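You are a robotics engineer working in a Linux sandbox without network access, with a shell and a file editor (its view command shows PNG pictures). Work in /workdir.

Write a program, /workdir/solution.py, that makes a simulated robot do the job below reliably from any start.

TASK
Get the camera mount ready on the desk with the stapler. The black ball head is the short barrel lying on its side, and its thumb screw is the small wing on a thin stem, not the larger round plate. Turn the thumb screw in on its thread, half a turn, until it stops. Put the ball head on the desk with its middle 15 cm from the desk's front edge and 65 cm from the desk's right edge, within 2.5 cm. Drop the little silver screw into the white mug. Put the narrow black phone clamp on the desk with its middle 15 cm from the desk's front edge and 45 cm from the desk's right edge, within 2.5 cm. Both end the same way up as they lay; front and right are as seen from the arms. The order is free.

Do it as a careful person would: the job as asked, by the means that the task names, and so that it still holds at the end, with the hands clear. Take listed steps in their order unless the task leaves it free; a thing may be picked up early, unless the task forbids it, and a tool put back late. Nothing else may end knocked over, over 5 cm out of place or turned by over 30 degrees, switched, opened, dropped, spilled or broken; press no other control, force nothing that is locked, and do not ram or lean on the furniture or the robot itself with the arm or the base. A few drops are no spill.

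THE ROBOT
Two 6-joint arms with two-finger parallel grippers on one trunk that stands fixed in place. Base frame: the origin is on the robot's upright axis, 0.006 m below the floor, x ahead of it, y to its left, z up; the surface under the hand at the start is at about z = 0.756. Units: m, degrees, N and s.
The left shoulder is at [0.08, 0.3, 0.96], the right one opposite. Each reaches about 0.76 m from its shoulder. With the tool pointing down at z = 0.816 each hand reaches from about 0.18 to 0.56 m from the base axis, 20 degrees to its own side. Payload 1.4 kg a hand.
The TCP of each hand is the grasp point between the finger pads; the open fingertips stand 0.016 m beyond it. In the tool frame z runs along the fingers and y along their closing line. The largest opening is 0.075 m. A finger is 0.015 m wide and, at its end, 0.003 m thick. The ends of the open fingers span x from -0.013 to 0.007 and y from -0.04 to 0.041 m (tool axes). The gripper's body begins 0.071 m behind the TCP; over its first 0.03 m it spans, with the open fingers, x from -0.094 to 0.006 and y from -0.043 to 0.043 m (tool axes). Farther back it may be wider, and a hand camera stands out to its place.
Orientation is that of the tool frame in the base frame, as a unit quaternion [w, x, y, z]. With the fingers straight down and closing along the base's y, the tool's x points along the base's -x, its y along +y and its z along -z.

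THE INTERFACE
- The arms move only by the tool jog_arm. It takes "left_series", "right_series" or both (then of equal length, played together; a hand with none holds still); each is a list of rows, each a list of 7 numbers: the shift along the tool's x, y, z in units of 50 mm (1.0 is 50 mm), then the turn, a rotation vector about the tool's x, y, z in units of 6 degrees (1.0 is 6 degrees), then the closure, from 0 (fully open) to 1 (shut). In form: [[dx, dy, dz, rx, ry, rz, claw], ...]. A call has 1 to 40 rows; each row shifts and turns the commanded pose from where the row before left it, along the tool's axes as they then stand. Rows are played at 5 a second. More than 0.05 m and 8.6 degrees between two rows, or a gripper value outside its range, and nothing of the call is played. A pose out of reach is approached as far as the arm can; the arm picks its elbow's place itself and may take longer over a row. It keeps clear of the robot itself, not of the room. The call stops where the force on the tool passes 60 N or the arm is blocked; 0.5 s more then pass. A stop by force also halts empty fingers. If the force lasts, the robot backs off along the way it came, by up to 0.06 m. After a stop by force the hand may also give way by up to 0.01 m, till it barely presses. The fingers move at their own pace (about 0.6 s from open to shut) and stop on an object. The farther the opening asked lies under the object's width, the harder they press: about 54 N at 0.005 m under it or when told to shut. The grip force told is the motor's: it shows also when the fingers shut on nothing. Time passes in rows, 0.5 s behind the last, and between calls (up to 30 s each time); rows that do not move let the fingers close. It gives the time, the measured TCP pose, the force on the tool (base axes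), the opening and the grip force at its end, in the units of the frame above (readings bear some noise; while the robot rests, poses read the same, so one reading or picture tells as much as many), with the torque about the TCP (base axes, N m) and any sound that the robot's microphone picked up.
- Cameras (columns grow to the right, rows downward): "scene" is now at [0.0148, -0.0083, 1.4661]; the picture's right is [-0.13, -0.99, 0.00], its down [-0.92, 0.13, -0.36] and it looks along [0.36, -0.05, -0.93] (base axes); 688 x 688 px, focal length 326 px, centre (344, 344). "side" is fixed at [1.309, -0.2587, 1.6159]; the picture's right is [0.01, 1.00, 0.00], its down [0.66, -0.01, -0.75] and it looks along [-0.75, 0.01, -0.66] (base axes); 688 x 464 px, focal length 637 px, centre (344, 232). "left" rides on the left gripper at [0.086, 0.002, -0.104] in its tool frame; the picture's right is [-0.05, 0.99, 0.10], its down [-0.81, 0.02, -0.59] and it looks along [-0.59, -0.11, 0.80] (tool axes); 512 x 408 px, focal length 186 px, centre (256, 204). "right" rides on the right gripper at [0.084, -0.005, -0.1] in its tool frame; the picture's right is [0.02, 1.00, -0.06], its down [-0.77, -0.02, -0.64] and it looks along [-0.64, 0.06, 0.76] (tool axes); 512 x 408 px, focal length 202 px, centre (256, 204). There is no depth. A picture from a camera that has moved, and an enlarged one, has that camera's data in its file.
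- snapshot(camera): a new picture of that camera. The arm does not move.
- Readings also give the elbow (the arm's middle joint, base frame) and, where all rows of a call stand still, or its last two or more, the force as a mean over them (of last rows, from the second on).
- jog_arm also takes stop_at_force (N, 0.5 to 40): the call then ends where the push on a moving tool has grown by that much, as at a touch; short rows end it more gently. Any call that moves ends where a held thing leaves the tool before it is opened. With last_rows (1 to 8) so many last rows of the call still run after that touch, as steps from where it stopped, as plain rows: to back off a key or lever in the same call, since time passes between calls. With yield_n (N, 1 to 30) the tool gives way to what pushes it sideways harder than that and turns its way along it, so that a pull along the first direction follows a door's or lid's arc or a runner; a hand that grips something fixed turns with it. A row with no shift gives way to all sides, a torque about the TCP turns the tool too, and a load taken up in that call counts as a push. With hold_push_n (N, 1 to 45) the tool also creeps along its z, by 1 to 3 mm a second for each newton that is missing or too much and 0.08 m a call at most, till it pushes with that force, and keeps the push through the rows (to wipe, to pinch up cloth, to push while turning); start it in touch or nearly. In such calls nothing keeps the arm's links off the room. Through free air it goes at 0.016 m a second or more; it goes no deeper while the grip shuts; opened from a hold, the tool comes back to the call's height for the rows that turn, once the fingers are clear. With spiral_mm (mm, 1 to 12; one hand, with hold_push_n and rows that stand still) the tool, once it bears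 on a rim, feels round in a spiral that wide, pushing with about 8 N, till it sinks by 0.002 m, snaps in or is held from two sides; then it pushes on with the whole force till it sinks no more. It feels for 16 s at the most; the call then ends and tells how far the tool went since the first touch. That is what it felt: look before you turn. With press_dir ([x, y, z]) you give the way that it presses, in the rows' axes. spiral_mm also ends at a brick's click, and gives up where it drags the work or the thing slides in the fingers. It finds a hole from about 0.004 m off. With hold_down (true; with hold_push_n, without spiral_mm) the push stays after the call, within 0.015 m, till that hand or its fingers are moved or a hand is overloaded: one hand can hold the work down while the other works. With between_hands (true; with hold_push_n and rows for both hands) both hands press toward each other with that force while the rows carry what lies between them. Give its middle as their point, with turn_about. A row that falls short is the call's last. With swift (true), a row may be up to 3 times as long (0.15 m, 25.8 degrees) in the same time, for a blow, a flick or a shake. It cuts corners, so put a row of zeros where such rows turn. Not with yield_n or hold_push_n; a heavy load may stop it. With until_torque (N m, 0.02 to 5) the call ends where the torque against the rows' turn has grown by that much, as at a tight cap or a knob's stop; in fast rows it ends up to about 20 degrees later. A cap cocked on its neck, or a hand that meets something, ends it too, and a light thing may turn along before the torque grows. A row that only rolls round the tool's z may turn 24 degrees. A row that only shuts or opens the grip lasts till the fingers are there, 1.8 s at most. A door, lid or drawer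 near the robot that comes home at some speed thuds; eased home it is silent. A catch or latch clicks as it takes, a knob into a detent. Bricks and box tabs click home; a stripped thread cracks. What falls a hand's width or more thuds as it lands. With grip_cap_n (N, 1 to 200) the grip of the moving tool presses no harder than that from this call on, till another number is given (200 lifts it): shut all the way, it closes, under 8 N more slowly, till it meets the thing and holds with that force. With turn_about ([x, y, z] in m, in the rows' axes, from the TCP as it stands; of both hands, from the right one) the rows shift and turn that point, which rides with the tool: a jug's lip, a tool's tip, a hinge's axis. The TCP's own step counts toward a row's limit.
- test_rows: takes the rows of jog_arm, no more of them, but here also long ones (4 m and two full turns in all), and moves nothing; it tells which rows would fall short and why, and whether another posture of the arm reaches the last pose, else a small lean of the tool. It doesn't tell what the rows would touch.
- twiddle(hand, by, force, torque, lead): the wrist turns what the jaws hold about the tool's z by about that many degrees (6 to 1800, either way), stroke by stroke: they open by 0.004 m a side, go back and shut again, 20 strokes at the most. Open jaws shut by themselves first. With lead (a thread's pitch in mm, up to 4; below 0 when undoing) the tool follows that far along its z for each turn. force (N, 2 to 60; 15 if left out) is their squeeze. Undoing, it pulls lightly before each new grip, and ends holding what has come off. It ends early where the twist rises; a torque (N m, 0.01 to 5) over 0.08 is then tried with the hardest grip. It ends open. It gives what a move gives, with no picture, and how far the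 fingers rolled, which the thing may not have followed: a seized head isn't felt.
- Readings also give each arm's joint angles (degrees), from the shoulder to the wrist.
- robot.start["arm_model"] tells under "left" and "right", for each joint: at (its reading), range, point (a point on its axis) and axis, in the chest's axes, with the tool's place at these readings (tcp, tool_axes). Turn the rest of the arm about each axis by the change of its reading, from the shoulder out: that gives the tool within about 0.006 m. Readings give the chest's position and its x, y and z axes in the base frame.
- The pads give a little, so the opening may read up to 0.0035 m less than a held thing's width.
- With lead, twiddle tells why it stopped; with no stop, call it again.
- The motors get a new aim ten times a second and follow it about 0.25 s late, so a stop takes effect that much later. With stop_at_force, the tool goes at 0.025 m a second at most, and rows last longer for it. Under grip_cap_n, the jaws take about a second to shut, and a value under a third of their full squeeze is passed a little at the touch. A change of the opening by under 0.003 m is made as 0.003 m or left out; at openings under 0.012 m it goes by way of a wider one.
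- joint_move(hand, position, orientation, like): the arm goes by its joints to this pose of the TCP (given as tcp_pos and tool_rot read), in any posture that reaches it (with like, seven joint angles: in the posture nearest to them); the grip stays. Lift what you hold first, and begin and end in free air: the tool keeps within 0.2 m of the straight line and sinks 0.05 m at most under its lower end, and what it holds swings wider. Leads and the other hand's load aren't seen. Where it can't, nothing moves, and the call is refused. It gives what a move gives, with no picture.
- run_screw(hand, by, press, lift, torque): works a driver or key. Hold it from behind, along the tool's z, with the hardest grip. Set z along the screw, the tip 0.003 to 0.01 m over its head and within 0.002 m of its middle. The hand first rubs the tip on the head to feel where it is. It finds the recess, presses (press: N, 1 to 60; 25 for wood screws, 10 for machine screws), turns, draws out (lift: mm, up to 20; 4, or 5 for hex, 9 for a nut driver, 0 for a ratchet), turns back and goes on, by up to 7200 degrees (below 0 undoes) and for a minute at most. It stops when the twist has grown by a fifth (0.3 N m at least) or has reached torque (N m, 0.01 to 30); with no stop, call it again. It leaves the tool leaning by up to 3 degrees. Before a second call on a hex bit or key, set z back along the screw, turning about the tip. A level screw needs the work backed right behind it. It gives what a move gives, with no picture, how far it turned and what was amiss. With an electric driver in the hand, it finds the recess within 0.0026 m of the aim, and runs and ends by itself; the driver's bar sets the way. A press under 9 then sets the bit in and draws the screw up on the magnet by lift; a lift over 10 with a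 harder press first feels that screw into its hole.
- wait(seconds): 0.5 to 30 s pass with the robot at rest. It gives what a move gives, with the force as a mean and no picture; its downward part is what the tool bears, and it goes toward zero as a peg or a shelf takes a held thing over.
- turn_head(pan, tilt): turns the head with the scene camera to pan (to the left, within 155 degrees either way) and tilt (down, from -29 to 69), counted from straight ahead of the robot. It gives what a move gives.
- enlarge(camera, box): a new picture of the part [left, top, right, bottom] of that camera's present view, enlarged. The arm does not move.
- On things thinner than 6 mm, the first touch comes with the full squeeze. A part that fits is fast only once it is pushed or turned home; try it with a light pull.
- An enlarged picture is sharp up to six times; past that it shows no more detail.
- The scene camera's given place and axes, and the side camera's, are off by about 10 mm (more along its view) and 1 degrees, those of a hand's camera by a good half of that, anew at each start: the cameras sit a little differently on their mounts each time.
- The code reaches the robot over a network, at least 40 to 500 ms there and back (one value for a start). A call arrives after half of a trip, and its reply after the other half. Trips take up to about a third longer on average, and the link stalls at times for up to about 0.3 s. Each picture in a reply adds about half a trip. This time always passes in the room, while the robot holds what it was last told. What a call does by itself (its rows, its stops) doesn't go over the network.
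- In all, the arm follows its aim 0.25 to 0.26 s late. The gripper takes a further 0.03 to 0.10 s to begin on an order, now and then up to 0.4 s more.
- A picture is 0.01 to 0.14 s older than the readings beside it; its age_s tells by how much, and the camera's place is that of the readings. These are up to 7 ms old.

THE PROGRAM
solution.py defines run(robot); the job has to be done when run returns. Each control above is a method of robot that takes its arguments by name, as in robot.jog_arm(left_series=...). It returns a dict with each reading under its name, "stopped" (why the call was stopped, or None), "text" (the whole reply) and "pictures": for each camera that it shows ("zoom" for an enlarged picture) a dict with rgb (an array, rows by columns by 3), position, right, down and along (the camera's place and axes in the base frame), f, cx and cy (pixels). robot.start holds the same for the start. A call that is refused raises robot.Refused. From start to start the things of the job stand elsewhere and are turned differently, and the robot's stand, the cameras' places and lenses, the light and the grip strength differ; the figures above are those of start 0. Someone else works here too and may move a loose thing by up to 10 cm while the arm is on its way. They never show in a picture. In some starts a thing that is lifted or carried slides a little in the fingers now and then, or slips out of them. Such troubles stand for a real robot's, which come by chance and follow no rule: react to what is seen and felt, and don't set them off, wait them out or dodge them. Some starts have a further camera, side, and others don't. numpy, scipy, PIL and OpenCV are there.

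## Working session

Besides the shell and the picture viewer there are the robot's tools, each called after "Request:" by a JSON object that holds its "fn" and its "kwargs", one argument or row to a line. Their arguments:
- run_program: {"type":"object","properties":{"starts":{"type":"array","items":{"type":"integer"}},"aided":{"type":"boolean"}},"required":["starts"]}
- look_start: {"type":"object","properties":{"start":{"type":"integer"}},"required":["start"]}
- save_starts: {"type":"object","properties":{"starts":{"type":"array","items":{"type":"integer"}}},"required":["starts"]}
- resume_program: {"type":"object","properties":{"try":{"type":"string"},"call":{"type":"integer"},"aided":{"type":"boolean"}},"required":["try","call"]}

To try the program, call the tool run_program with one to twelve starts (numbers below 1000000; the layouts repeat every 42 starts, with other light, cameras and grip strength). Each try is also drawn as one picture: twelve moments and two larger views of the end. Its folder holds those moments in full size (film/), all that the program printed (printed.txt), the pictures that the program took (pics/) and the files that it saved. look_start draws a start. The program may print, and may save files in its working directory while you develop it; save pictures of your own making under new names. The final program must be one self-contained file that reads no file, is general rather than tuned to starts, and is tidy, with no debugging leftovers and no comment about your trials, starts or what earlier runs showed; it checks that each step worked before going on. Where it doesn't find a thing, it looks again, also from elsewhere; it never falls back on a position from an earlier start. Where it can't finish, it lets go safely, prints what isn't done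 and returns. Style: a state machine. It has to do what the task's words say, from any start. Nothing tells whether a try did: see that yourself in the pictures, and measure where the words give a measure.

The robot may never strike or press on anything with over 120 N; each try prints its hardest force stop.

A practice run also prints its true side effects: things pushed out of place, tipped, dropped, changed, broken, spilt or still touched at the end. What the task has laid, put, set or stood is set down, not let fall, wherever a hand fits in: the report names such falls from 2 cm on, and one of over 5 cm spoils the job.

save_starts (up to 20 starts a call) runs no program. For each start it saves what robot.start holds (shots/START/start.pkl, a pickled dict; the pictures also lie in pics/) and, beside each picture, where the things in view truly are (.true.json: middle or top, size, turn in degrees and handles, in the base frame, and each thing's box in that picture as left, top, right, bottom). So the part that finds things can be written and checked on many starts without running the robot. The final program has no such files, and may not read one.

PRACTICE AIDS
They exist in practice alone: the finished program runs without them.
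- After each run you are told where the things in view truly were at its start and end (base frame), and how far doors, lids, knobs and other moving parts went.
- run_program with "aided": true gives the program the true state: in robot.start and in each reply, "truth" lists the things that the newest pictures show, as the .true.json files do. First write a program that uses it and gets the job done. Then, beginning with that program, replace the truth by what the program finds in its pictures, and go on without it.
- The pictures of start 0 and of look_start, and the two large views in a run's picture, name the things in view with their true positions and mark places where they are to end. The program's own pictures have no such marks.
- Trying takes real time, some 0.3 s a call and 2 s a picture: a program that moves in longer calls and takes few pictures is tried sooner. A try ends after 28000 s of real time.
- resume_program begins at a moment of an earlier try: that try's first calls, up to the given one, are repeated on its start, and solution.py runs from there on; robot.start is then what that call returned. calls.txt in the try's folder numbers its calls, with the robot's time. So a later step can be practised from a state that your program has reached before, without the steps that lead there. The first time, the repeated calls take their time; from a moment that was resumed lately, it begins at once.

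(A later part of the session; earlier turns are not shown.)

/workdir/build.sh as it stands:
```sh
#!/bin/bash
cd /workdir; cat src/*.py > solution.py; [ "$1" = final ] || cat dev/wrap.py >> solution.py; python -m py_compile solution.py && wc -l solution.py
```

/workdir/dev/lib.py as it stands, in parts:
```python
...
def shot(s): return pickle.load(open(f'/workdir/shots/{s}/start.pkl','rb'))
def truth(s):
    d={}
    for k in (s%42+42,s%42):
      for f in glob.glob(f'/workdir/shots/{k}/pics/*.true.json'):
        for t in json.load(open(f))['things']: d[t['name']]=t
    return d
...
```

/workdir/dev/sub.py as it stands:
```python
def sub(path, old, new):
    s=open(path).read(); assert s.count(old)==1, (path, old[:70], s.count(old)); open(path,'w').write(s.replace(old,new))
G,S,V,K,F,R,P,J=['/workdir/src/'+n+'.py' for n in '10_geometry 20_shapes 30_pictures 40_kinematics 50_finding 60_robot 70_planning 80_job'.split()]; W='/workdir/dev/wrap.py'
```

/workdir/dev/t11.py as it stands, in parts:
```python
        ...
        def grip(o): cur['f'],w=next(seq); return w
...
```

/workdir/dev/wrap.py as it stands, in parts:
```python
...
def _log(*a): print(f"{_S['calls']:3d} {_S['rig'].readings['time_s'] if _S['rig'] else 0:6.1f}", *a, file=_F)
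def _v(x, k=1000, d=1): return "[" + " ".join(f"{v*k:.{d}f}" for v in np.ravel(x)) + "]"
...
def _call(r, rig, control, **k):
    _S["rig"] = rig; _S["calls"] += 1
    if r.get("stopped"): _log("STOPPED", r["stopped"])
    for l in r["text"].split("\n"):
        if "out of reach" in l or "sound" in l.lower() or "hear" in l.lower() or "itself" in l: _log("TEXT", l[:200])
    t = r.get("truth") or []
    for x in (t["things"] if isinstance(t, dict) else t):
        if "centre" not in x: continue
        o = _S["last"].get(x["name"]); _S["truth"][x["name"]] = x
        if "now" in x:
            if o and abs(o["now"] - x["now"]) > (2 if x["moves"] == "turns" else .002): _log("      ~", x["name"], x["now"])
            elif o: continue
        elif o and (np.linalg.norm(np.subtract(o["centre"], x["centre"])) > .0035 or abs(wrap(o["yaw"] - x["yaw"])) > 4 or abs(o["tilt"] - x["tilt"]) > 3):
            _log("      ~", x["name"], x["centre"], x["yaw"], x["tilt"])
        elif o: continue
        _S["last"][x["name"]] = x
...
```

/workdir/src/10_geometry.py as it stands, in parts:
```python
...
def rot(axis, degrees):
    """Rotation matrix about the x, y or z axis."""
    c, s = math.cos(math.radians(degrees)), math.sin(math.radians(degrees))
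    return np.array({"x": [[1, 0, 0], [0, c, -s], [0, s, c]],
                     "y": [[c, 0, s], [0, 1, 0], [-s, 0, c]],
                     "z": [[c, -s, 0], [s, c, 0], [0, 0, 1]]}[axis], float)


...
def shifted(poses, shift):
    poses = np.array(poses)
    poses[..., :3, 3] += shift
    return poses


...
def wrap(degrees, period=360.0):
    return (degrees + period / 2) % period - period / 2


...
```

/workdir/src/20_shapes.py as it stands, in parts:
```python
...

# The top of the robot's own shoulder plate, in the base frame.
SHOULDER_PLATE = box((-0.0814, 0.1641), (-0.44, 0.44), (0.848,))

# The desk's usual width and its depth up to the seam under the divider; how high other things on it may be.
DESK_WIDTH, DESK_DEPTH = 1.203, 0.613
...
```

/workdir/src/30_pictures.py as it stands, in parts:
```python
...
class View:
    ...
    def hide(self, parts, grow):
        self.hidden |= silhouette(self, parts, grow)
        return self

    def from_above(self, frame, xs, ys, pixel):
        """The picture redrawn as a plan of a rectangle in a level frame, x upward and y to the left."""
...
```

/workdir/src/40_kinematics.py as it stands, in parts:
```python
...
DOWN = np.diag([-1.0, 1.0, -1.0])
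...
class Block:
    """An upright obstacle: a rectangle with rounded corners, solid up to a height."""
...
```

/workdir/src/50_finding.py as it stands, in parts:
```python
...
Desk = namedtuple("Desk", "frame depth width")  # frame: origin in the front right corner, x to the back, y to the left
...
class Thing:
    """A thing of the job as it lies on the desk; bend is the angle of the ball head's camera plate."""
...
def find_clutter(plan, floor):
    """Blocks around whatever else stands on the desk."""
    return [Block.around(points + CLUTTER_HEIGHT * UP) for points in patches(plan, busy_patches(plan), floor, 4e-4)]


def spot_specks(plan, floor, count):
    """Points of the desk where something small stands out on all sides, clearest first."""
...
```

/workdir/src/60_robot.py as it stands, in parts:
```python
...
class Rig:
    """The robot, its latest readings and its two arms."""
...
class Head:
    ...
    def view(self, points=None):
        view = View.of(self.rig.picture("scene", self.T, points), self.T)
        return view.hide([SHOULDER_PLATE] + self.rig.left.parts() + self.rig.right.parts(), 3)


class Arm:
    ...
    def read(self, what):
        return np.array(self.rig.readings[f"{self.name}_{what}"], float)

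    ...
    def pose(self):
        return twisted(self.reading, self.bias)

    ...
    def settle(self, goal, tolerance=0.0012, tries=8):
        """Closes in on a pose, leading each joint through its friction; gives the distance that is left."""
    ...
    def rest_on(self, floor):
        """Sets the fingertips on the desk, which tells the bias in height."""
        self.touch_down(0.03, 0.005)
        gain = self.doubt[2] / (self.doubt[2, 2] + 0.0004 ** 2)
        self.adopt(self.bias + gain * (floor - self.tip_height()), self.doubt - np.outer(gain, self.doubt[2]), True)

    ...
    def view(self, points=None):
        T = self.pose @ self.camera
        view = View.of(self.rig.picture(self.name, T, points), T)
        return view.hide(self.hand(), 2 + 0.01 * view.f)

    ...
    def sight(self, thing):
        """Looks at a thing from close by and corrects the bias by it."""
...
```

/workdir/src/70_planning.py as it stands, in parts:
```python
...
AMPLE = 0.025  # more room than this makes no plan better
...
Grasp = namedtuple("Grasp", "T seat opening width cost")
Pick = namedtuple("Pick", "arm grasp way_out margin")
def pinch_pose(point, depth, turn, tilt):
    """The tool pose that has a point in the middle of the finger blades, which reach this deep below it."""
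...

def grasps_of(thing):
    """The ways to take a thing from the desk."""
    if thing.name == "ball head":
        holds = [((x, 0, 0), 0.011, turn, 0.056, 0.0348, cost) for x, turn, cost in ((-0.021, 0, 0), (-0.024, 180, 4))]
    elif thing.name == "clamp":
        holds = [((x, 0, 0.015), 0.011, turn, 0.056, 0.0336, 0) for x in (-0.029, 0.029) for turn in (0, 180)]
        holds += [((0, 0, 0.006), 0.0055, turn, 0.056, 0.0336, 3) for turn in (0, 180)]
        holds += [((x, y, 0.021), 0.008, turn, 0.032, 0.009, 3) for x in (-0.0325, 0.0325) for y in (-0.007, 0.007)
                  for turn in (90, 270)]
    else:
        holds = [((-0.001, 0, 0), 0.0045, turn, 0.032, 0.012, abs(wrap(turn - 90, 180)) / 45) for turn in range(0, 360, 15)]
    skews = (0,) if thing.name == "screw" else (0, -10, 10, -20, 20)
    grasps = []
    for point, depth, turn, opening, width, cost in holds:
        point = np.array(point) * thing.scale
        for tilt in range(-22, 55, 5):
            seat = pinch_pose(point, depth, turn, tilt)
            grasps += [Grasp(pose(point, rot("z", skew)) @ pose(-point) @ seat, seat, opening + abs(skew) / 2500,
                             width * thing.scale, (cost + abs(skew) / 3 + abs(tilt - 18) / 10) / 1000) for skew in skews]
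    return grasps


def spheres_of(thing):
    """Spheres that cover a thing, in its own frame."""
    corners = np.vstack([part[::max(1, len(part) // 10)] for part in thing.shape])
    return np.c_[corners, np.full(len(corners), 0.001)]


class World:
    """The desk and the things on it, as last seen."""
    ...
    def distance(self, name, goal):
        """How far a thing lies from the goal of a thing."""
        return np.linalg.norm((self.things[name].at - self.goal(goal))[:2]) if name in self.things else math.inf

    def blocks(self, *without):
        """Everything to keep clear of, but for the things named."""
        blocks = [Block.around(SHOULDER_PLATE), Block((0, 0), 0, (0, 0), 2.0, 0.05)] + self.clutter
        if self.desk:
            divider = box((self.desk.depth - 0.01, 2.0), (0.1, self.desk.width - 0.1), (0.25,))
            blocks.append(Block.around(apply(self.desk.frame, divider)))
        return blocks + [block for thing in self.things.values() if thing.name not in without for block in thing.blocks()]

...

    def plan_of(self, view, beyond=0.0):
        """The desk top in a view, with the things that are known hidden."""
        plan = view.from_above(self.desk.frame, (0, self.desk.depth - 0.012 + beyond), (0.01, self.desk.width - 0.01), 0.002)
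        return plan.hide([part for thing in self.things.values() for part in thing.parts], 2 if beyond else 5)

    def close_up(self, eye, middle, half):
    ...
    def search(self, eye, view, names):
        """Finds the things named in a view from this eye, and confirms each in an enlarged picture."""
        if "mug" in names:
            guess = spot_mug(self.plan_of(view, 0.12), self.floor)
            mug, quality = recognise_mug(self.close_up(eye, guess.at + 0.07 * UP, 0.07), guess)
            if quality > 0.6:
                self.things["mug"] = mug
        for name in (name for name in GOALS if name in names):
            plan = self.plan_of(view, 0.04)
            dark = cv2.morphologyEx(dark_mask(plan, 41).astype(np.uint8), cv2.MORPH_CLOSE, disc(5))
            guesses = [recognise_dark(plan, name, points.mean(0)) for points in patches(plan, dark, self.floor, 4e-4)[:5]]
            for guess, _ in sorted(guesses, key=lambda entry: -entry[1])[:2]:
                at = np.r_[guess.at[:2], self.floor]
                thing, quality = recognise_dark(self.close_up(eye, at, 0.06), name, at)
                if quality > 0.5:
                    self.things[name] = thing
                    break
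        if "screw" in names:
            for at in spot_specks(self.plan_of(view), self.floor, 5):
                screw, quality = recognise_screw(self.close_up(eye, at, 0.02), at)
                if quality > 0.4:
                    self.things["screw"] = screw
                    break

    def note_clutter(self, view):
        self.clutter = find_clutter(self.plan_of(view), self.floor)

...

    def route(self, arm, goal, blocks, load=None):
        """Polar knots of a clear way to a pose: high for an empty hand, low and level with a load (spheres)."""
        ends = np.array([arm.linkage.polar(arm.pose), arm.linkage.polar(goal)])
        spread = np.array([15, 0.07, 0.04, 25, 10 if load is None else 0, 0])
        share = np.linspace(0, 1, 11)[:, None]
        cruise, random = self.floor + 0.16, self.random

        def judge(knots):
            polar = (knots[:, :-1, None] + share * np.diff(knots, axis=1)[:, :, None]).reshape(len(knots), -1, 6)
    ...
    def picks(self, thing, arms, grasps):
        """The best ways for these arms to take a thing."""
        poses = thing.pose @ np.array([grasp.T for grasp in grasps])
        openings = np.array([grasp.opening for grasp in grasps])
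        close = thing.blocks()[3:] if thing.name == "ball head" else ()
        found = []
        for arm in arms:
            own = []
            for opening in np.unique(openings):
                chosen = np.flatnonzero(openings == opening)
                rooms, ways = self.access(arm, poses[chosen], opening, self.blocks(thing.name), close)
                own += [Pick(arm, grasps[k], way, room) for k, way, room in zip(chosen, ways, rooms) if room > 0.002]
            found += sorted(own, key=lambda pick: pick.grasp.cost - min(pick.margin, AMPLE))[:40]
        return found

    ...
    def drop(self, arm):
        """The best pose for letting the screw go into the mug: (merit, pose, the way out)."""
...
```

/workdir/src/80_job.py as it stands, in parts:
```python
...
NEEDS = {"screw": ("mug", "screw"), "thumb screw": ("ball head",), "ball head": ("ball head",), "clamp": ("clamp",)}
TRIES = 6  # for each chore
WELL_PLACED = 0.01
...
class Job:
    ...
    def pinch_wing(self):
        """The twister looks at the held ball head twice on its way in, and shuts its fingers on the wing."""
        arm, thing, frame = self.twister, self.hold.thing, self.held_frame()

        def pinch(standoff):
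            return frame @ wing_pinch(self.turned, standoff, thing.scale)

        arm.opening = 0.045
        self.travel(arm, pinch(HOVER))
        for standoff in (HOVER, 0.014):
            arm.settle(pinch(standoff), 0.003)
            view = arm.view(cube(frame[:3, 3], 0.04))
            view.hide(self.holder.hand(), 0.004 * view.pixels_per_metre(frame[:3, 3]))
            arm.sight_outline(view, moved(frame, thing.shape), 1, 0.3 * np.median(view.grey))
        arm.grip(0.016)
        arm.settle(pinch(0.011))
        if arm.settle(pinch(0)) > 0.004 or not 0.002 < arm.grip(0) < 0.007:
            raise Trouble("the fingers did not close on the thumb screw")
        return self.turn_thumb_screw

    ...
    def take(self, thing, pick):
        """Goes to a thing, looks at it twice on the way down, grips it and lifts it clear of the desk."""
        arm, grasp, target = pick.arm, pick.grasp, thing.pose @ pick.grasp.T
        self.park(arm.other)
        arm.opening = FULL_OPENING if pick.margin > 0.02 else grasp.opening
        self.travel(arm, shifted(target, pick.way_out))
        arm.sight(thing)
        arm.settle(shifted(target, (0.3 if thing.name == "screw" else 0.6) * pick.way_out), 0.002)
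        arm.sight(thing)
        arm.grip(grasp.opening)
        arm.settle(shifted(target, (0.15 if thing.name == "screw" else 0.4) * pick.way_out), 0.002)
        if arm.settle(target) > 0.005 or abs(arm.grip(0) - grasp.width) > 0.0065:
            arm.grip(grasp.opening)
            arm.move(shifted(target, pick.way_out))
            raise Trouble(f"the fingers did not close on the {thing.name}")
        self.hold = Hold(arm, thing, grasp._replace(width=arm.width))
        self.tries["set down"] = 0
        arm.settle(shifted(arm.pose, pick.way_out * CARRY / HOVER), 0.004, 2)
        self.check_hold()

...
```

View /tmp/m.png

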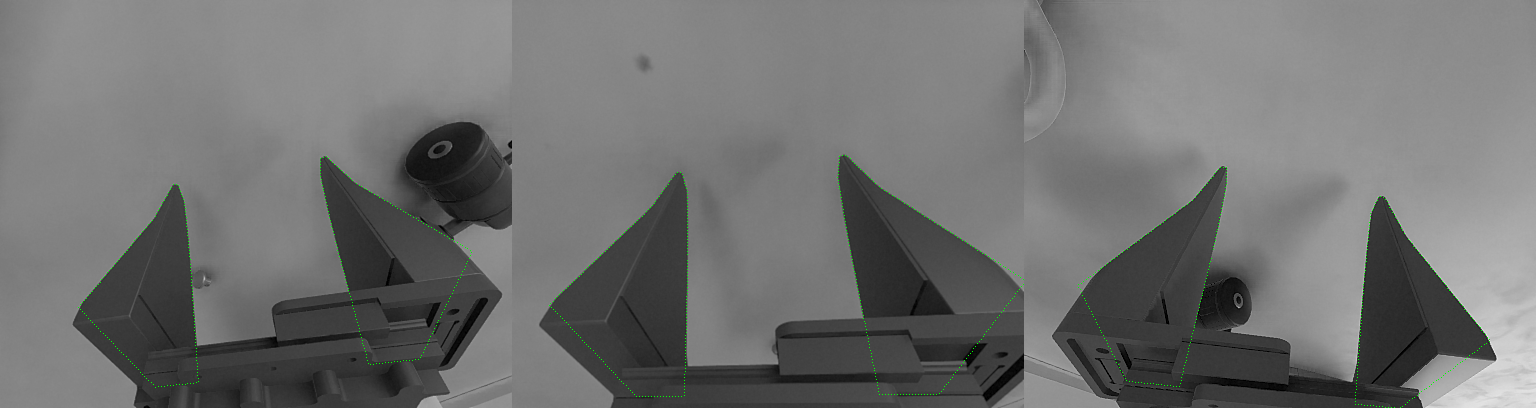

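```bash
cd /workdir && python - <<'E'
exec(open('dev/sub.py').read())
sub(S,'''(-0.44, 0.44), (0.848,))
''','''(-0.44, 0.44), (0.848,))
SHOULDERS = ((0.08, 0.3), (0.08, -0.3))
''')
sub(S,'''# The top of the robot's own shoulder plate, in''','''# The top of the robot's own shoulder plate and the arms' feet on it, in''')
sub(P,'''Block((0, 0), 0, (0, 0), 2.0, 0.05)] + self.clutter
''','''Block((0, 0), 0, (0, 0), 2.0, 0.05)] + self.clutter
        blocks += [Block(shoulder, 0, (0, 0), 1.15, 0.065) for shoulder in SHOULDERS]
''')
sub(P,'''    def plan_of(self, view, beyond=0.0):
        """The desk top in a view, with the things that are known hidden."""
        plan = view.from_above(self.desk.frame, (0, self.desk.depth - 0.012 + beyond), (0.01, self.desk.width - 0.01), 0.002)
        return plan.hide([part for thing in self.things.values() for part in thing.parts], 2 if beyond else 5)
''','''    def plan_of(self, view, beyond):
        """The desk top in a view, up to so far beyond its back seam, with the things that are known hidden."""
        plan = view.from_above(self.desk.frame, (0, self.desk.depth + beyond), (0.03, self.desk.width - 0.04), 0.002)
        return plan.hide([part for thing in self.things.values() for part in thing.parts], 2 if beyond > 0 else 5)
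''')
sub(P,'self.plan_of(view, 0.12)','self.plan_of(view, 0.11)')
sub(P,'self.plan_of(view, 0.04)','self.plan_of(view, 0.03)')
sub(P,'''            for at in spot_specks(self.plan_of(view), self.floor, 5):
''','''            for at in spot_specks(self.plan_of(view, -0.045), self.floor, 5):  # short of the divider's own screws
''')
sub(P,'find_clutter(self.plan_of(view), self.floor)','find_clutter(self.plan_of(view, -0.012), self.floor)')
s=open(P).read(); a=s.index("def grasps_of("); b=s.index("def spheres_of(")
s=s[:a]+'''def grasps_of(thing):
    """The ways to take a thing from the desk, from pinches given as (point, depth, turn, opening, width, cost)."""
    if thing.name == "ball head":
        pinches = [((-0.021, 0, 0), 0.011, 0, 0.056, 0.0348, 0), ((-0.024, 0, 0), 0.011, 180, 0.056, 0.0348, 4)]
    elif thing.name == "clamp":
        pinches = [((x, 0, 0.015), 0.011, turn, 0.056, 0.0336, 0) for x in (-0.029, 0.029) for turn in (0, 180)]
        pinches += [((0, 0, 0.006), 0.0055, turn, 0.056, 0.0336, 3) for turn in (0, 180)]
        pinches += [((x, y, 0.021), 0.008, turn, 0.032, 0.009, cost) for x in (-0.0325, 0.0325) for turn in (90, 270)
                    for y, cost in ((-0.014, 9), (-0.007, 3), (0.007, 3), (0.014, 9))]
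    else:
        pinches = [((-0.001, 0, 0), 0.0047, turn, 0.034, 0.012, abs(wrap(turn - 90, 180)) / 45)
                   for turn in range(0, 360, 15)]
    skews, best_tilt = ((0,), 2) if thing.name == "screw" else ((0, -10, 10, -20, 20), 17)
    grasps = []
    for point, depth, turn, opening, width, cost in pinches:
        point = np.array(point) * thing.scale
        for tilt in (*range(-23, 38, 5), *range(40, 55, 2)):
            seat = pinch_pose(point, depth, turn, tilt)
            grasps += [Grasp(pose(point, rot("z", skew)) @ pose(-point) @ seat, seat, opening + abs(skew) / 2500,
                             width * thing.scale, (cost + abs(skew) / 2.5 + abs(tilt - best_tilt) / 10) / 1000)
                       for skew in skews]
    return grasps


'''+s[b:]
open(P,'w').write(s)
sub(P,'''                own += [Pick(arm, grasps[k], way, room) for k, way, room in zip(chosen, ways, rooms) if room > 0.002]
''','''                for at in (poses[chosen], shifted(poses[chosen], ways)):
                    rooms = np.minimum(rooms, 3 * self.sight_room(at @ arm.camera, thing))
                own += [Pick(arm, grasps[k], way, room) for k, way, room in zip(chosen, ways, rooms) if room > 0.002]
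''')
sub(P,'''    def route(self, arm''','''    def sight_room(self, cameras, thing):
        """For each camera pose, how far its line of sight to a thing passes from the other things."""
        points = thing.at + np.linspace(0.1, 0.9, 12)[:, None, None] * (cameras[:, :3, 3] - thing.at)
        return np.min([block.distance(points).min(0) for block in self.blocks(thing.name)], 0)

    def route(self, arm''')
sub(J,'''        arm.settle(shifted(target, (0.3 if thing.name == "screw" else 0.6) * pick.way_out), 0.002)
        arm.sight(thing)
        arm.grip(grasp.opening)
        arm.settle(shifted(target, (0.15 if thing.name == "screw" else 0.4) * pick.way_out), 0.002)
        if arm.settle(target) > 0.005 or abs(arm.grip(0) - grasp.width) > 0.0065:
''','''        arm.settle(shifted(target, 0.6 * pick.way_out), 0.002)
        if thing.name == "screw":  # too small to show its distance, so the desk is felt before the second look
            arm.opening = grasp.opening
            arm.settle(shifted(target, 0.25 * pick.way_out), 0.002)
            arm.rest_on(thing.floor)
            arm.sight(thing)
        else:
            arm.sight(thing)
            arm.grip(grasp.opening)
            arm.settle(shifted(target, 0.4 * pick.way_out), 0.002)
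        if arm.settle(target) > 0.005 or abs(arm.grip(0, grip_cap_n=SQUEEZE[thing.name]) - grasp.width) > 0.0065:
''')
sub(J,'''not 0.002 < arm.grip(0) < 0.007''','''not 0.002 < arm.grip(0, grip_cap_n=SQUEEZE["thumb screw"]) < 0.007''')
sub(J,'''TRIES = 6 ''','''SQUEEZE = {"screw": 12, "thumb screw": 200, "ball head": 200, "clamp": 200}  # N; 200 is the hand's full grip
TRIES = 6 ''')
E
cat > dev/feas.py <<'E'
exec(open('/workdir/dev/lib.py').read())
def truth1(s):
    d={}
    for f in glob.glob(f'/workdir/shots/{s}/pics/*.true.json'):
        for t in json.load(open(f))['things']: d[t['name']]=t
    return d
def setup(s):
    class Rb: start=shot(s)
    rig=Rig(Rb); w=World(); t=truth1(s); d=t['front right desk']; top=d.get('top',d.get('centre')); w.floor=top[2]
    R=rot('z',d['yaw']+90); w.desk=Desk(pose(np.array(top)+R@[-.29,-.6,0],R),.613,1.203)
    h=t['camera ball head']; w.things['ball head']=Thing('ball head',w.floor,*h['centre'][:2],h['yaw']+90)
    c=t['phone clamp']; p=np.array(c['centre'])+rot('z',c['yaw']+90)@[.0078,0,0]; w.things['clamp']=Thing('clamp',w.floor,*p[:2],c['yaw']+90)
    m=t['mug']; p=np.array(m['centre'])-rot('z',m['yaw'])@[.018,0,0]; w.things['mug']=Thing('mug',w.floor,*p[:2],m['yaw'])
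    c=truth(s).get('furniture screw')
    if c: w.things['screw']=Thing('screw',w.floor,*c['centre'][:2],c['yaw']+90)
    return rig,w
def desc(p): return f"{p.arm.name[0]}{p.margin*1e3:3.0f} c{p.grasp.cost*1e3:.0f} w{p.grasp.width*1e3:.0f} {Rotation.from_matrix(p.grasp.T[:3,:3]@DOWN).as_euler('ZYX',degrees=True)[:2].round().astype(int)}"
if __name__=='__main__':
  for s in (map(int,sys.argv[1:]) if sys.argv[1:] else range(60)):
    if s%42 in (1,5,8,9,10,34): continue
    rig,w=setup(s); o=[]; bad=False
    for n in ('clamp','screw'):
        if n not in w.things: continue
        ps=w.picks(w.things[n],rig.arms,grasps_of(w.things[n]))
        if not ps: o.append(n+' NONE'); bad=True; continue
        p=max(ps,key=lambda p:min(p.margin,AMPLE)-p.grasp.cost); o.append(n+' '+desc(p)); bad|=p.margin<.02
    dr=max(w.drop(a)[0] for a in rig.arms); bad|=dr<.015
    if bad: print(s,' | '.join(o),f'drop {dr*1e3:.0f}',flush=True)
E
time python dev/feas.py
```

```text
11 clamp r 14 c6 w9 [-90 -50] drop 25
12 clamp r 13 c3 w34 [  0 -48] | screw r 32 c0 w12 [-90  -2] drop 25
14 clamp r 16 c6 w9 [-90 -50] drop 25
20 clamp r 15 c11 w34 [-20 -48] | screw l 32 c0 w12 [-75  -2] drop 25
22 clamp r 13 c6 w9 [ 90 -52] | screw r 25 c0 w12 [90 -7] drop 22
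27 clamp r  9 c6 w9 [ 90 -52] | screw r 28 c1 w12 [90  8] drop 25
30 clamp r  2 c11 w9 [-100  -54] | screw r 29 c0 w12 [90 -2] drop 25
32 clamp r  5 c14 w9 [110 -50] | screw r 38 c1 w12 [120  -2] drop 25
53 clamp r 14 c6 w9 [-90 -50] drop 25
54 clamp r 13 c3 w34 [  0 -48] | screw r 39 c0 w12 [-90  -2] drop 25
56 clamp r 12 c6 w9 [-90 -50] drop 25
real	0m37.872s
user	0m36.349s
sys	0m0.337s
```

```bash
cd /workdir && python - <<'E'
exec(open('dev/sub.py').read())
sub(W,'''    if r.get("stopped"):''','''    if control == "joint_move": _log("JM", _v(k["position"]), _v(np.subtract(r[k["hand"] + "_tcp_pos"], k["position"])), r["text"].split("\\n")[0][:150])
    if r.get("stopped"):''')
E
./build.sh; ls runs/012_start3 runs/012_start3/film | tr '\n' ' '
```

```text
1780 solution.py
runs/012_start3: calls.txt film film.png fits pics printed.txt solution.py trace.txt  runs/012_start3/film: 00_0s.png 01_15s.png 02_49s.png 03_78s.png 04_111s.png 05_139s.png 06_169s.png 07_210s.png 08_301s.png 09_345s.png 10_416s.png 11_436s.png 
```

Request:
{"fn": "run_program", "kwargs": {
  "starts": [2,4,13,14,18,20,22,27,30,32],
  "aided": true
}}

```text
start 2: the program ran to its end; ended at 306 s after 192 calls; force stops 0; side effects: none; picture: runs/013_start2/film.png
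truly, at the start (base frame, m): camera ball head middle [0.458, 0.128, 0.763], turned -89.0 degrees; front right desk top [0.454, -0.085, 0.746], turned -89.0 degrees; furniture screw middle [0.397, -0.037, 0.752], turned -10.0 degrees; mug middle [0.547, -0.023, 0.79], turned -67.0 degrees; phone clamp middle [0.693, -0.259, 0.759], turned -108.0 degrees; ball head camera plate middle [0.482, 0.109, 0.763], turned to -0.0 degrees (shut 0.0, open 120.0)
truly, at the end (base frame, m): camera ball head middle [0.311, -0.039, 0.763], turned -30.0 degrees; front right desk top [0.454, -0.085, 0.746], turned -89.0 degrees; furniture screw middle [0.533, 0.0, 0.757], turned 36.0 degrees; mug middle [0.547, -0.023, 0.79], turned -67.0 degrees; phone clamp middle [0.306, -0.251, 0.759], turned -31.0 degrees
truly, parts that move: ball head camera plate turns from 0 (shut) to 120 (open) degrees: -0 at the start, -0 to 4.1 on the way, 4 at the end; ball head thumb screw turns from 0 (shut) to 180 (open) degrees: 0 at the start, 0 to 180 on the way, 180 at the end; stapler arm turns from 0 (shut) to 7 (open) degrees: 0 at the start, 0 to 0 on the way, 0 at the end; staple magazine turns from 0 (shut) to 6 (open) degrees: -0 at the start, -0 to -0 on the way, -0 at the end; phone stand cradle turns from 0 (shut) to 50 (open) degrees: 0 at the start, 0 to 0 on the way, 0 at the end; clamp jaw slides from 0 (shut) to 32 (open) mm: -0 at the start, -0 to -0 on the way, -0 at the end

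start 4: the program ran to its end; ended at 471 s after 237 calls; force stops 0; side effects: none; picture: runs/013_start4/film.png
truly, at the start (base frame, m): camera ball head middle [0.263, 0.034, 0.763], turned -73.0 degrees; ball head thumb screw middle [0.257, 0.061, 0.763], turned to 0.0 degrees (shut 0.0, open 180.0); front right desk top [0.45, -0.082, 0.746], turned -85.0 degrees; furniture screw middle [0.254, -0.046, 0.752], turned 28.0 degrees; mug middle [0.536, -0.066, 0.794], turned 86.0 degrees; phone clamp middle [0.693, -0.199, 0.759], turned -34.0 degrees; ball head camera plate middle [0.292, 0.022, 0.763], turned to -0.0 degrees (shut 0.0, open 120.0); stapler arm middle [0.562, 0.242, 0.788], turned to 0.0 degrees (shut 0.0, open 7.0); staple magazine middle [0.562, 0.246, 0.767], turned to -0.0 degrees (shut 0.0, open 6.0); stapler middle [0.562, 0.244, 0.759], turned -88.0 degrees
truly, at the end (base frame, m): camera ball head middle [0.306, -0.037, 0.763], turned -46.0 degrees; ball head thumb screw middle [0.288, -0.015, 0.763], turned to 180.0 degrees (shut 0.0, open 180.0); front right desk top [0.45, -0.082, 0.746], turned -85.0 degrees; furniture screw middle [0.539, -0.075, 0.759], turned 113.0 degrees; mug middle [0.536, -0.066, 0.794], turned 86.0 degrees; phone clamp middle [0.314, -0.241, 0.759], turned -75.0 degrees
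truly, parts that move: ball head thumb screw turns from 0 (shut) to 180 (open) degrees: 0 at the start, 0 to 180 on the way, 180 at the end; ball head camera plate turns from 0 (shut) to 120 (open) degrees: -0 at the start, -0 to 0.5 on the way, 0.5 at the end; stapler arm turns from 0 (shut) to 7 (open) degrees: 0 at the start, 0 to 0 on the way, 0 at the end; staple magazine turns from 0 (shut) to 6 (open) degrees: -0 at the start, -0 to -0 on the way, -0 at the end; phone stand cradle turns from 0 (shut) to 50 (open) degrees: 0 at the start, 0 to 0 on the way, 0 at the end; clamp jaw slides from 0 (shut) to 32 (open) mm: -0 at the start, -0 to -0 on the way, -0 at the end
take_ball_head: the thing is not where it was

start 13: the program ran to its end; ended at 386 s after 238 calls; force stops 0; side effects: none; picture: runs/013_start13/film.png
truly, at the start (base frame, m): camera ball head middle [0.564, 0.01, 0.759], turned -95.0 degrees; ball head thumb screw middle [0.569, 0.038, 0.76], turned to 0.0 degrees (shut 0.0, open 180.0); front right desk top [0.469, -0.047, 0.742], turned -89.0 degrees; furniture screw middle [0.374, -0.135, 0.748], turned -90.0 degrees; mug middle [0.499, -0.265, 0.791], turned 72.0 degrees; phone clamp middle [0.71, -0.32, 0.755], turned -55.0 degrees; ball head camera plate middle [0.586, -0.011, 0.759], turned to -0.0 degrees (shut 0.0, open 120.0)
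truly, at the end (base frame, m): camera ball head middle [0.325, 0.005, 0.759], turned -45.0 degrees; ball head thumb screw middle [0.307, 0.026, 0.76], turned to 180.0 degrees (shut 0.0, open 180.0); front right desk top [0.469, -0.047, 0.742], turned -89.0 degrees; furniture screw middle [0.507, -0.305, 0.754], turned 137.0 degrees; mug middle [0.499, -0.265, 0.791], turned 72.0 degrees; phone clamp middle [0.325, -0.197, 0.755], turned -75.0 degrees
truly, parts that move: ball head thumb screw turns from 0 (shut) to 180 (open) degrees: 0 at the start, 0 to 180 on the way, 180 at the end; ball head camera plate turns from 0 (shut) to 120 (open) degrees: -0 at the start, -0 to 0.9 on the way, 0.9 at the end; stapler arm turns from 0 (shut) to 7 (open) degrees: 0 at the start, 0 to 0 on the way, 0 at the end; staple magazine turns from 0 (shut) to 6 (open) degrees: -0 at the start, -0 to -0 on the way, -0 at the end; phone stand cradle turns from 0 (shut) to 50 (open) degrees: 0 at the start, 0 to 0 on the way, 0 at the end; clamp jaw slides from 0 (shut) to 32 (open) mm: -0 at the start, -0 to -0 on the way, -0 at the end
take_to_goal: the thing is not where it was

start 14: the program ran to its end; ended at 378 s after 209 calls; force stops 0; side effects: none; picture: runs/013_start14/film.png
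truly, at the start (base frame, m): camera ball head middle [0.587, 0.086, 0.76], turned -101.0 degrees; ball head thumb screw middle [0.595, 0.113, 0.76], turned to 0.0 degrees (shut 0.0, open 180.0); front right desk top [0.5, -0.08, 0.743], turned -93.0 degrees; mug middle [0.496, -0.178, 0.79], turned 26.0 degrees; phone clamp middle [0.751, -0.297, 0.756], turned -5.0 degrees; ball head camera plate middle [0.606, 0.062, 0.76], turned to -0.0 degrees (shut 0.0, open 120.0)
truly, at the end (base frame, m): camera ball head middle [0.37, -0.016, 0.76], turned -45.0 degrees; ball head thumb screw middle [0.352, 0.006, 0.76], turned to 180.0 degrees (shut 0.0, open 180.0); front right desk top [0.5, -0.08, 0.743], turned -93.0 degrees; mug middle [0.496, -0.178, 0.79], turned 26.0 degrees; phone clamp middle [0.358, -0.233, 0.756], turned 16.0 degrees
truly, parts that move: ball head thumb screw turns from 0 (shut) to 180 (open) degrees: 0 at the start, 0 to 180 on the way, 180 at the end; ball head camera plate turns from 0 (shut) to 120 (open) degrees: -0 at the start, -0 to 6.1 on the way, 4.8 at the end; stapler arm turns from 0 (shut) to 7 (open) degrees: 0 at the start, 0 to 0 on the way, 0 at the end; staple magazine turns from 0 (shut) to 6 (open) degrees: -0 at the start, -0 to -0 on the way, -0 at the end; phone stand cradle turns from 0 (shut) to 50 (open) degrees: 0 at the start, 0 to 0 on the way, 0 at the end; clamp jaw slides from 0 (shut) to 32 (open) mm: -0 at the start, -0 to -0 on the way, -0 at the end

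start 18: the program ran to its end; ended at 326 s after 209 calls; force stops 0; side effects: none; picture: runs/013_start18/film.png
truly, at the start (base frame, m): camera ball head middle [0.4, -0.022, 0.759], turned -85.0 degrees; ball head thumb screw middle [0.4, 0.007, 0.759], turned to 0.0 degrees (shut 0.0, open 180.0); front right desk top [0.519, -0.021, 0.741], turned -85.0 degrees; furniture screw middle [0.246, -0.093, 0.747], turned 84.0 degrees; mug middle [0.543, -0.228, 0.79], turned -25.0 degrees; phone clamp middle [0.564, -0.067, 0.755], turned 94.0 degrees; ball head camera plate middle [0.426, -0.039, 0.759], turned to -0.0 degrees (shut 0.0, open 120.0); clamp jaw middle [0.526, -0.069, 0.752], slid to -0.0 (shut 0.0, open 0.032)
truly, at the end (base frame, m): camera ball head middle [0.377, 0.012, 0.759], turned -46.0 degrees; ball head thumb screw middle [0.359, 0.034, 0.759], turned to 180.0 degrees (shut 0.0, open 180.0); front right desk top [0.519, -0.021, 0.741], turned -85.0 degrees; furniture screw middle [0.518, -0.21, 0.753], turned 150.0 degrees; mug middle [0.543, -0.228, 0.79], turned -25.0 degrees; phone clamp middle [0.404, -0.179, 0.755], turned 106.0 degrees
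truly, parts that move: ball head thumb screw turns from 0 (shut) to 180 (open) degrees: 0 at the start, 0 to 180 on the way, 180 at the end; ball head camera plate turns from 0 (shut) to 120 (open) degrees: -0 at the start, -0 to 8.9 on the way, 7.4 at the end; clamp jaw slides from 0 (shut) to 32 (open) mm: -0 at the start, -0 to -0 on the way, -0 at the end; phone stand cradle turns from 0 (shut) to 50 (open) degrees: 0 at the start, 0 to 0 on the way, 0 at the end; stapler arm turns from 0 (shut) to 7 (open) degrees: 0 at the start, 0 to 0 on the way, 0 at the end; staple magazine turns from 0 (shut) to 6 (open) degrees: -0 at the start, -0 to -0 on the way, -0 at the end
take_ball_head: stopped in row 2 (right hand): the held thing left the tool

start 20: the program ran to its end; ended at 370 s after 193 calls; force stops 0; side effects: none; picture: runs/013_start20/film.png
truly, at the start (base frame, m): camera ball head middle [0.513, -0.084, 0.777], turned -96.0 degrees; ball head thumb screw middle [0.518, -0.056, 0.778], turned to 0.0 degrees (shut 0.0, open 180.0); front right desk top [0.493, -0.077, 0.76], turned -89.0 degrees; furniture screw middle [0.417, -0.054, 0.766], turned -169.0 degrees; mug middle [0.562, -0.2, 0.806], turned -24.0 degrees; phone clamp middle [0.742, -0.226, 0.773], turned -52.0 degrees; stapler arm middle [0.587, 0.251, 0.802], turned to 0.0 degrees (shut 0.0, open 7.0); staple magazine middle [0.589, 0.254, 0.781], turned to -0.0 degrees (shut 0.0, open 6.0); stapler middle [0.588, 0.253, 0.773], turned -128.0 degrees; ball head camera plate middle [0.534, -0.106, 0.777], turned to -0.0 degrees (shut 0.0, open 120.0); phone stand cradle middle [0.707, 0.133, 0.797], turned to 0.0 degrees (shut 0.0, open 50.0); phone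 stand middle [0.703, 0.131, 0.77], turned -82.0 degrees; clamp jaw middle [0.772, -0.203, 0.771], slid to -0.0 (shut 0.0, open 0.032)
truly, at the end (base frame, m): camera ball head middle [0.349, -0.031, 0.778], turned -45.0 degrees; ball head thumb screw middle [0.331, -0.009, 0.778], turned to 180.0 degrees (shut 0.0, open 180.0); front right desk top [0.493, -0.077, 0.76], turned -89.0 degrees; furniture screw middle [0.544, -0.188, 0.771], turned -84.0 degrees; mug middle [0.562, -0.2, 0.806], turned -24.0 degrees; phone clamp middle [0.742, -0.226, 0.773], turned -52.0 degrees
truly, parts that move: ball head thumb screw turns from 0 (shut) to 180 (open) degrees: 0 at the start, 0 to 180 on the way, 180 at the end; stapler arm turns from 0 (shut) to 7 (open) degrees: 0 at the start, 0 to 0 on the way, 0 at the end; staple magazine turns from 0 (shut) to 6 (open) degrees: -0 at the start, -0 to -0 on the way, -0 at the end; ball head camera plate turns from 0 (shut) to 120 (open) degrees: -0 at the start, -0 to 0.3 on the way, 0.2 at the end; phone stand cradle turns from 0 (shut) to 50 (open) degrees: 0 at the start, 0 to 0 on the way, 0 at the end; clamp jaw slides from 0 (shut) to 32 (open) mm: -0 at the start, -0 to -0 on the way, -0 at the end
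take_to_goal: the clamp cannot be reached
take_to_goal: the clamp cannot be reached
take_to_goal: the clamp cannot be reached
take_to_goal: the clamp cannot be reached
take_to_goal: the clamp cannot be reached
take_to_goal: the clamp cannot be reached
Not done: the phone clamp is not in its place.

start 22: the program ran to its end; ended at 431 s after 257 calls; force stops 0; side effects: none; picture: runs/013_start22/film.png
truly, at the start (base frame, m): camera ball head middle [0.546, 0.076, 0.777], turned -104.0 degrees; ball head thumb screw middle [0.555, 0.102, 0.777], turned to 0.0 degrees (shut 0.0, open 180.0); front right desk top [0.506, -0.109, 0.76], turned -92.0 degrees; furniture screw middle [0.46, -0.178, 0.766], turned -174.0 degrees; mug middle [0.621, -0.154, 0.806], turned -147.0 degrees; phone clamp middle [0.755, -0.238, 0.773], turned -163.0 degrees; stapler arm middle [0.663, 0.241, 0.802], turned to 0.0 degrees (shut 0.0, open 7.0); staple magazine middle [0.663, 0.244, 0.781], turned to -0.0 degrees (shut 0.0, open 6.0); stapler middle [0.663, 0.243, 0.773], turned -93.0 degrees; ball head camera plate middle [0.564, 0.051, 0.777], turned to -0.0 degrees (shut 0.0, open 120.0); clamp jaw middle [0.766, -0.274, 0.771], slid to -0.0 (shut 0.0, open 0.032); phone stand cradle middle [0.782, 0.127, 0.797], turned to 0.0 degrees (shut 0.0, open 50.0); phone stand middle [0.778, 0.125, 0.77], turned -86.0 degrees
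truly, at the end (base frame, m): camera ball head middle [0.375, -0.054, 0.777], turned -44.0 degrees; ball head thumb screw middle [0.356, -0.033, 0.777], turned to 176.7 degrees (shut 0.0, open 180.0); front right desk top [0.506, -0.109, 0.76], turned -92.0 degrees; furniture screw middle [0.628, -0.12, 0.771], turned 56.0 degrees; mug middle [0.619, -0.154, 0.806], turned -147.0 degrees; phone clamp middle [0.357, -0.248, 0.773], turned -162.0 degrees
truly, parts that move: ball head thumb screw turns from 0 (shut) to 180 (open) degrees: 0 at the start, 0 to 176.7 on the way, 176.7 at the end; stapler arm turns from 0 (shut) to 7 (open) degrees: 0 at the start, 0 to 0 on the way, 0 at the end; staple magazine turns from 0 (shut) to 6 (open) degrees: -0 at the start, -0 to -0 on the way, -0 at the end; ball head camera plate turns from 0 (shut) to 120 (open) degrees: -0 at the start, -0 to 25.8 on the way, 16.1 at the end; clamp jaw slides from 0 (shut) to 32 (open) mm: -0 at the start, -0 to -0 on the way, -0 at the end; phone stand cradle turns from 0 (shut) to 50 (open) degrees: 0 at the start, 0 to 0 on the way, 0 at the end
present: the ball head does not sit well in the fingers

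start 27: the program ran to its end; ended at 299 s after 191 calls; force stops 0; side effects: none; picture: runs/013_start27/film.png
truly, at the start (base frame, m): camera ball head middle [0.391, 0.058, 0.77], turned -94.0 degrees; ball head thumb screw middle [0.395, 0.086, 0.77], turned to 0.0 degrees (shut 0.0, open 180.0); front right desk top [0.474, -0.02, 0.753], turned -84.0 degrees; furniture screw middle [0.259, -0.332, 0.759], turned -180.0 degrees; mug middle [0.549, -0.296, 0.799], turned 63.0 degrees; phone clamp middle [0.757, -0.324, 0.766], turned -161.0 degrees; ball head camera plate middle [0.413, 0.037, 0.77], turned to -0.0 degrees (shut 0.0, open 120.0)
truly, at the end (base frame, m): camera ball head middle [0.335, 0.016, 0.77], turned -45.0 degrees; ball head thumb screw middle [0.317, 0.037, 0.77], turned to 180.0 degrees (shut 0.0, open 180.0); front right desk top [0.474, -0.02, 0.753], turned -84.0 degrees; mug middle [0.549, -0.296, 0.799], turned 63.0 degrees; phone clamp middle [0.349, -0.181, 0.766], turned -121.0 degrees
truly, parts that move: ball head thumb screw turns from 0 (shut) to 180 (open) degrees: 0 at the start, 0 to 180 on the way, 180 at the end; ball head camera plate turns from 0 (shut) to 120 (open) degrees: -0 at the start, -0 to 0.2 on the way, 0.2 at the end; stapler arm turns from 0 (shut) to 7 (open) degrees: 0 at the start, 0 to 0 on the way, 0 at the end; staple magazine turns from 0 (shut) to 6 (open) degrees: -0 at the start, -0 to -0 on the way, -0 at the end; phone stand cradle turns from 0 (shut) to 50 (open) degrees: 0 at the start, 0 to 0 on the way, 0 at the end; clamp jaw slides from 0 (shut) to 32 (open) mm: -0 at the start, -0 to -0 on the way, -0 at the end

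start 30: the program ran to its end; ended at 338 s after 200 calls; force stops 0; side effects: none; picture: runs/013_start30/film.png
truly, at the start (base frame, m): camera ball head middle [0.414, -0.186, 0.758], turned -90.0 degrees; ball head thumb screw middle [0.417, -0.158, 0.758], turned to 0.0 degrees (shut 0.0, open 180.0); front right desk top [0.436, -0.1, 0.741], turned -94.0 degrees; furniture screw middle [0.324, -0.137, 0.747], turned -149.0 degrees; mug middle [0.525, -0.397, 0.789], turned 125.0 degrees; phone clamp middle [0.651, -0.457, 0.754], turned 66.0 degrees; ball head camera plate middle [0.438, -0.206, 0.758], turned to -0.0 degrees (shut 0.0, open 120.0)
truly, at the end (base frame, m): camera ball head middle [0.3, -0.04, 0.758], turned -31.0 degrees; ball head thumb screw middle [0.277, -0.023, 0.758], turned to 180.0 degrees (shut 0.0, open 180.0); front right desk top [0.436, -0.1, 0.741], turned -94.0 degrees; furniture screw middle [0.546, -0.388, 0.752], turned 147.0 degrees; mug middle [0.525, -0.397, 0.789], turned 125.0 degrees; phone clamp middle [0.651, -0.457, 0.754], turned 66.0 degrees
truly, parts that move: ball head thumb screw turns from 0 (shut) to 180 (open) degrees: 0 at the start, 0 to 180 on the way, 180 at the end; ball head camera plate turns from 0 (shut) to 120 (open) degrees: -0 at the start, -0 to 0.4 on the way, 0.4 at the end; stapler arm turns from 0 (shut) to 7 (open) degrees: 0 at the start, 0 to 0 on the way, 0 at the end; phone stand cradle turns from 0 (shut) to 50 (open) degrees: 0 at the start, 0 to 0 on the way, 0 at the end; staple magazine turns from 0 (shut) to 6 (open) degrees: -0 at the start, -0 to -0 on the way, -0 at the end; clamp jaw slides from 0 (shut) to 32 (open) mm: -0 at the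 start, -0 to -0 on the way, -0 at the end
take_to_goal: the clamp cannot be reached
take_to_goal: the clamp cannot be reached
take_to_goal: the ball head cannot be reached
take_to_goal: the clamp cannot be reached
take_to_goal: the ball head cannot be reached
take_to_goal: the ball head cannot be reached
take_to_goal: the clamp cannot be reached
take_to_goal: the clamp cannot be reached
take_to_goal: the clamp cannot be reached
Not done: the phone clamp is not in its place.

start 32: the program ran to its end; ended at 881 s after 485 calls; force stops 0; side effects: none; picture: runs/013_start32/film.png
truly, at the start (base frame, m): camera ball head middle [0.588, -0.047, 0.761], turned -98.0 degrees; ball head thumb screw middle [0.595, -0.02, 0.761], turned to 0.0 degrees (shut 0.0, open 180.0); front right desk top [0.509, -0.136, 0.744], turned -97.0 degrees; furniture screw middle [0.248, -0.247, 0.749], turned -146.0 degrees; mug middle [0.609, -0.277, 0.793], turned -148.0 degrees; phone clamp middle [0.717, -0.274, 0.757], turned -165.0 degrees
truly, at the end (base frame, m): camera ball head middle [0.379, -0.07, 0.761], turned -61.0 degrees; ball head thumb screw middle [0.367, -0.044, 0.761], turned to 180.0 degrees (shut 0.0, open 180.0); front right desk top [0.509, -0.136, 0.744], turned -97.0 degrees; mug middle [0.609, -0.277, 0.793], turned -148.0 degrees; phone clamp middle [0.717, -0.274, 0.757], turned -165.0 degrees
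truly, parts that move: ball head thumb screw turns from 0 (shut) to 180 (open) degrees: 0 at the start, 0 to 180 on the way, 180 at the end; ball head camera plate turns from 0 (shut) to 120 (open) degrees: -0 at the start, -0 to 5.4 on the way, 5.1 at the end; stapler arm turns from 0 (shut) to 7 (open) degrees: 0 at the start, 0 to 0 on the way, 0 at the end; phone stand cradle turns from 0 (shut) to 50 (open) degrees: 0 at the start, 0 to 0 on the way, 0 at the end; staple magazine turns from 0 (shut) to 6 (open) degrees: -0 at the start, -0 to -0 on the way, -0 at the end; clamp jaw slides from 0 (shut) to 32 (open) mm: -0 at the start, -0 to -0 on the way, -0 at the end
take_screw: the screw cannot be reached
take_screw: the screw cannot be reached
pinch_wing: the fingers did not close on the thumb screw
pinch_wing: the fingers did not close on the thumb screw
take_to_goal: the thing is not where it was
take_to_goal: the thing is not where it was
take_to_goal: the thing is not where it was
take_screw: the screw cannot be reached
take_screw: the screw cannot be reached
take_screw: the screw cannot be reached
take_to_goal: the thing is not where it was
take_to_goal: the thing is not where it was
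take_to_goal: the clamp cannot be reached
Not done: the little screw is not in the mug.
Not done: the phone clamp is not in its place.
```

```bash
cd /workdir && grep -h "JM" runs/013_start*/trace.txt | head -4 | cut -c1-160; grep -E "  roll" runs/013_start22/trace.txt | tail -6 | cut -c12-130; grep -E "seat|camera plate|  take ball" runs/013_start22/trace.txt | head -9 | cut -c1-100; echo; grep glitter runs/013_start32/trace.txt | awk '$4>"q0.40"{print $1,$4,$7,$8}' | tr '\n' ';'; grep -B7 "close on the thumb" runs/013_start32/trace.txt | grep -v route | sed -E 's/ \+- \[[^]]*\]\[[^]]*\]//' | cut -c1-110 | head -18; grep -A3 "  take clamp" runs/013_start32/trace.txt | grep -E "take|sight" | head -4 | cut -c1-120
```

```text
186  299.8 JM [375.5 -148.6 788.1] [0.2 -0.5 0.3] time_s: 299.8
188  301.5 JM [375.4 -148.6 788.6] [0.1 -0.3 0.3] time_s: 301.5
190  303.2 JM [375.0 -148.8 789.8] [0.1 -0.3 0.2] time_s: 303.2
205  331.2 JM [134.8 -565.0 1109.0] [-0.2 -0.1 -0.1] time_s: 331.2
  roll 129 lead [-3.3 -1.4 -1.3][-0.5 -0.3 2.1] T -0.18 0.06 F [7 -1 0] w3.9 h34.0 140.2
  roll 141 lead [-3.0 -1.1 -0.1][0.1 -0.4 2.0] T -0.27 0.15 F [10 -4 0] w3.9 h34.0 152.3
  roll 153 lead [-2.4 -0.1 -1.0][-0.1 -0.6 1.8] T -0.27 0.07 F [8 -4 2] w3.9 h34.0 164.5
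  roll 165 lead [-2.3 0.0 -1.0][-0.1 -0.6 2.0] T -0.28 0.02 F [7 -2 2] w3.9 h34.0 173.0
  roll 174 lead [-2.8 -0.5 -0.2][0.1 -0.5 1.6] T -0.31 0.15 F [10 -5 1] w3.9 h34.0 176.4
  roll 172 lead [-0.3 -0.1 -0.4][-0.1 -0.5 1.4] T -0.30 -0.09 F [4 -2 0] w3.9 h34.0 176.6
 92  152.4   take ball head right margin 20 cost 6.9 [-26 -1 4] [10 -46 0]
108  186.7       ~ ball head camera plate 25.6
110  188.5   seat [-0.6 0.0 0.6][1.0 3.5 1.6] q0.75 w34.3
111  195.6       ~ ball head camera plate 18.5
112  195.6   seat [11.6 -0.5 7.7][1.8 -1.8 1.4] q0.77 w32.4
114  202.7   seat [-0.5 0.2 2.4][-0.0 0.2 0.3] q0.81 w32.3
124  212.9       ~ ball head camera plate 15.7
125  213.8       ~ ball head camera plate 12.4
126  214.7       ~ ball head camera plate 8.3

11 q0.70 [242 -246;50 q0.71 [243 -249;52 q0.58 [243 -247;61 q0.73 [243 -247;79 q0.48 [728 -247;85 q0.48 [728 -247;91 q0.48 [728 -247;140 q0.51 [728 -247;193 q0.47 [728 -247;289 q0.50 [728 -247;319 q0.48 [728 -247;349 q0.49 [728 -247;378 q0.49 [728 -247;384 q0.49 [728 -247;390 q0.48 [728 -247;396 q0.49 [728 -247;427 q0.50 [728 -247;459 q0.48 [728 -247;485 q0.51 [728 -247;109  193.5   settle left n1 [-0.5 -0.4 -1.2][0.1 0.4 0.3] lead [-3 -1 -5] F [-2 0 2]
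110  193.5   sight left [0.3 7.0 0.1][3.1 4.4 1.4] q0.57 True
111  195.1   grip left 16 -> 15.9 0.0
112  196.2   settle left n1 [-0.3 -0.2 -0.6][0.0 0.2 -0.1] lead [1 -1 3] F [3 0 -1]
113  197.8       ~ ball head camera plate 2.1
114  198.7   settle left n2 [-0.4 -0.7 -0.7][0.1 0.3 0.2] lead [-2 1 -9] F [-1 1 2]
115  200.0   grip left 0 -> 0.0 38.4
115  200.0 TROUBLE pinch_wing the fingers did not close on the thumb screw
--
162  285.2   settle left n1 [-0.1 0.5 -1.2][-0.2 0.3 0.1] lead [-2 -0 -6] F [-4 1 3]
163  285.2   sight left [1.1 7.8 -0.2][3.3 4.3 1.9] q0.60 True
164  286.9   grip left 16 -> 16.1 0.0
165  288.0   settle left n1 [0.6 -0.0 0.4][-0.3 0.1 -0.0] lead [-0 -2 -4] F [-7 2 1]
167  290.2   settle left n2 [-0.3 -0.5 -0.6][-0.3 -0.0 -0.2] lead [-3 2 -9] F [1 1 1]
168  291.6       ~ ball head camera plate 4.3
168  291.6   grip left 0 -> 0.0 38.5
168  291.6 TROUBLE pinch_wing the fingers did not close on the thumb screw
310  520.7   take clamp left margin 19 cost 2.0 [-34 0 20] [0 -37 0]
312  531.6   sight left [5.0 0.2 -3.7][0.7 4.4 0.6] +- [3.8 3.0 3.1][1.8 1.7 1.0] q0.22 False
339  581.5   take clamp left margin 19 cost 6.3 [-32 14 27] [-90 -50 0]
341  588.0   sight left [-2.1 4.3 -9.8][4.2 7.5 1.2] +- [6.6 3.6 3.7][1.2 2.1 1.8] q0.07 False
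```

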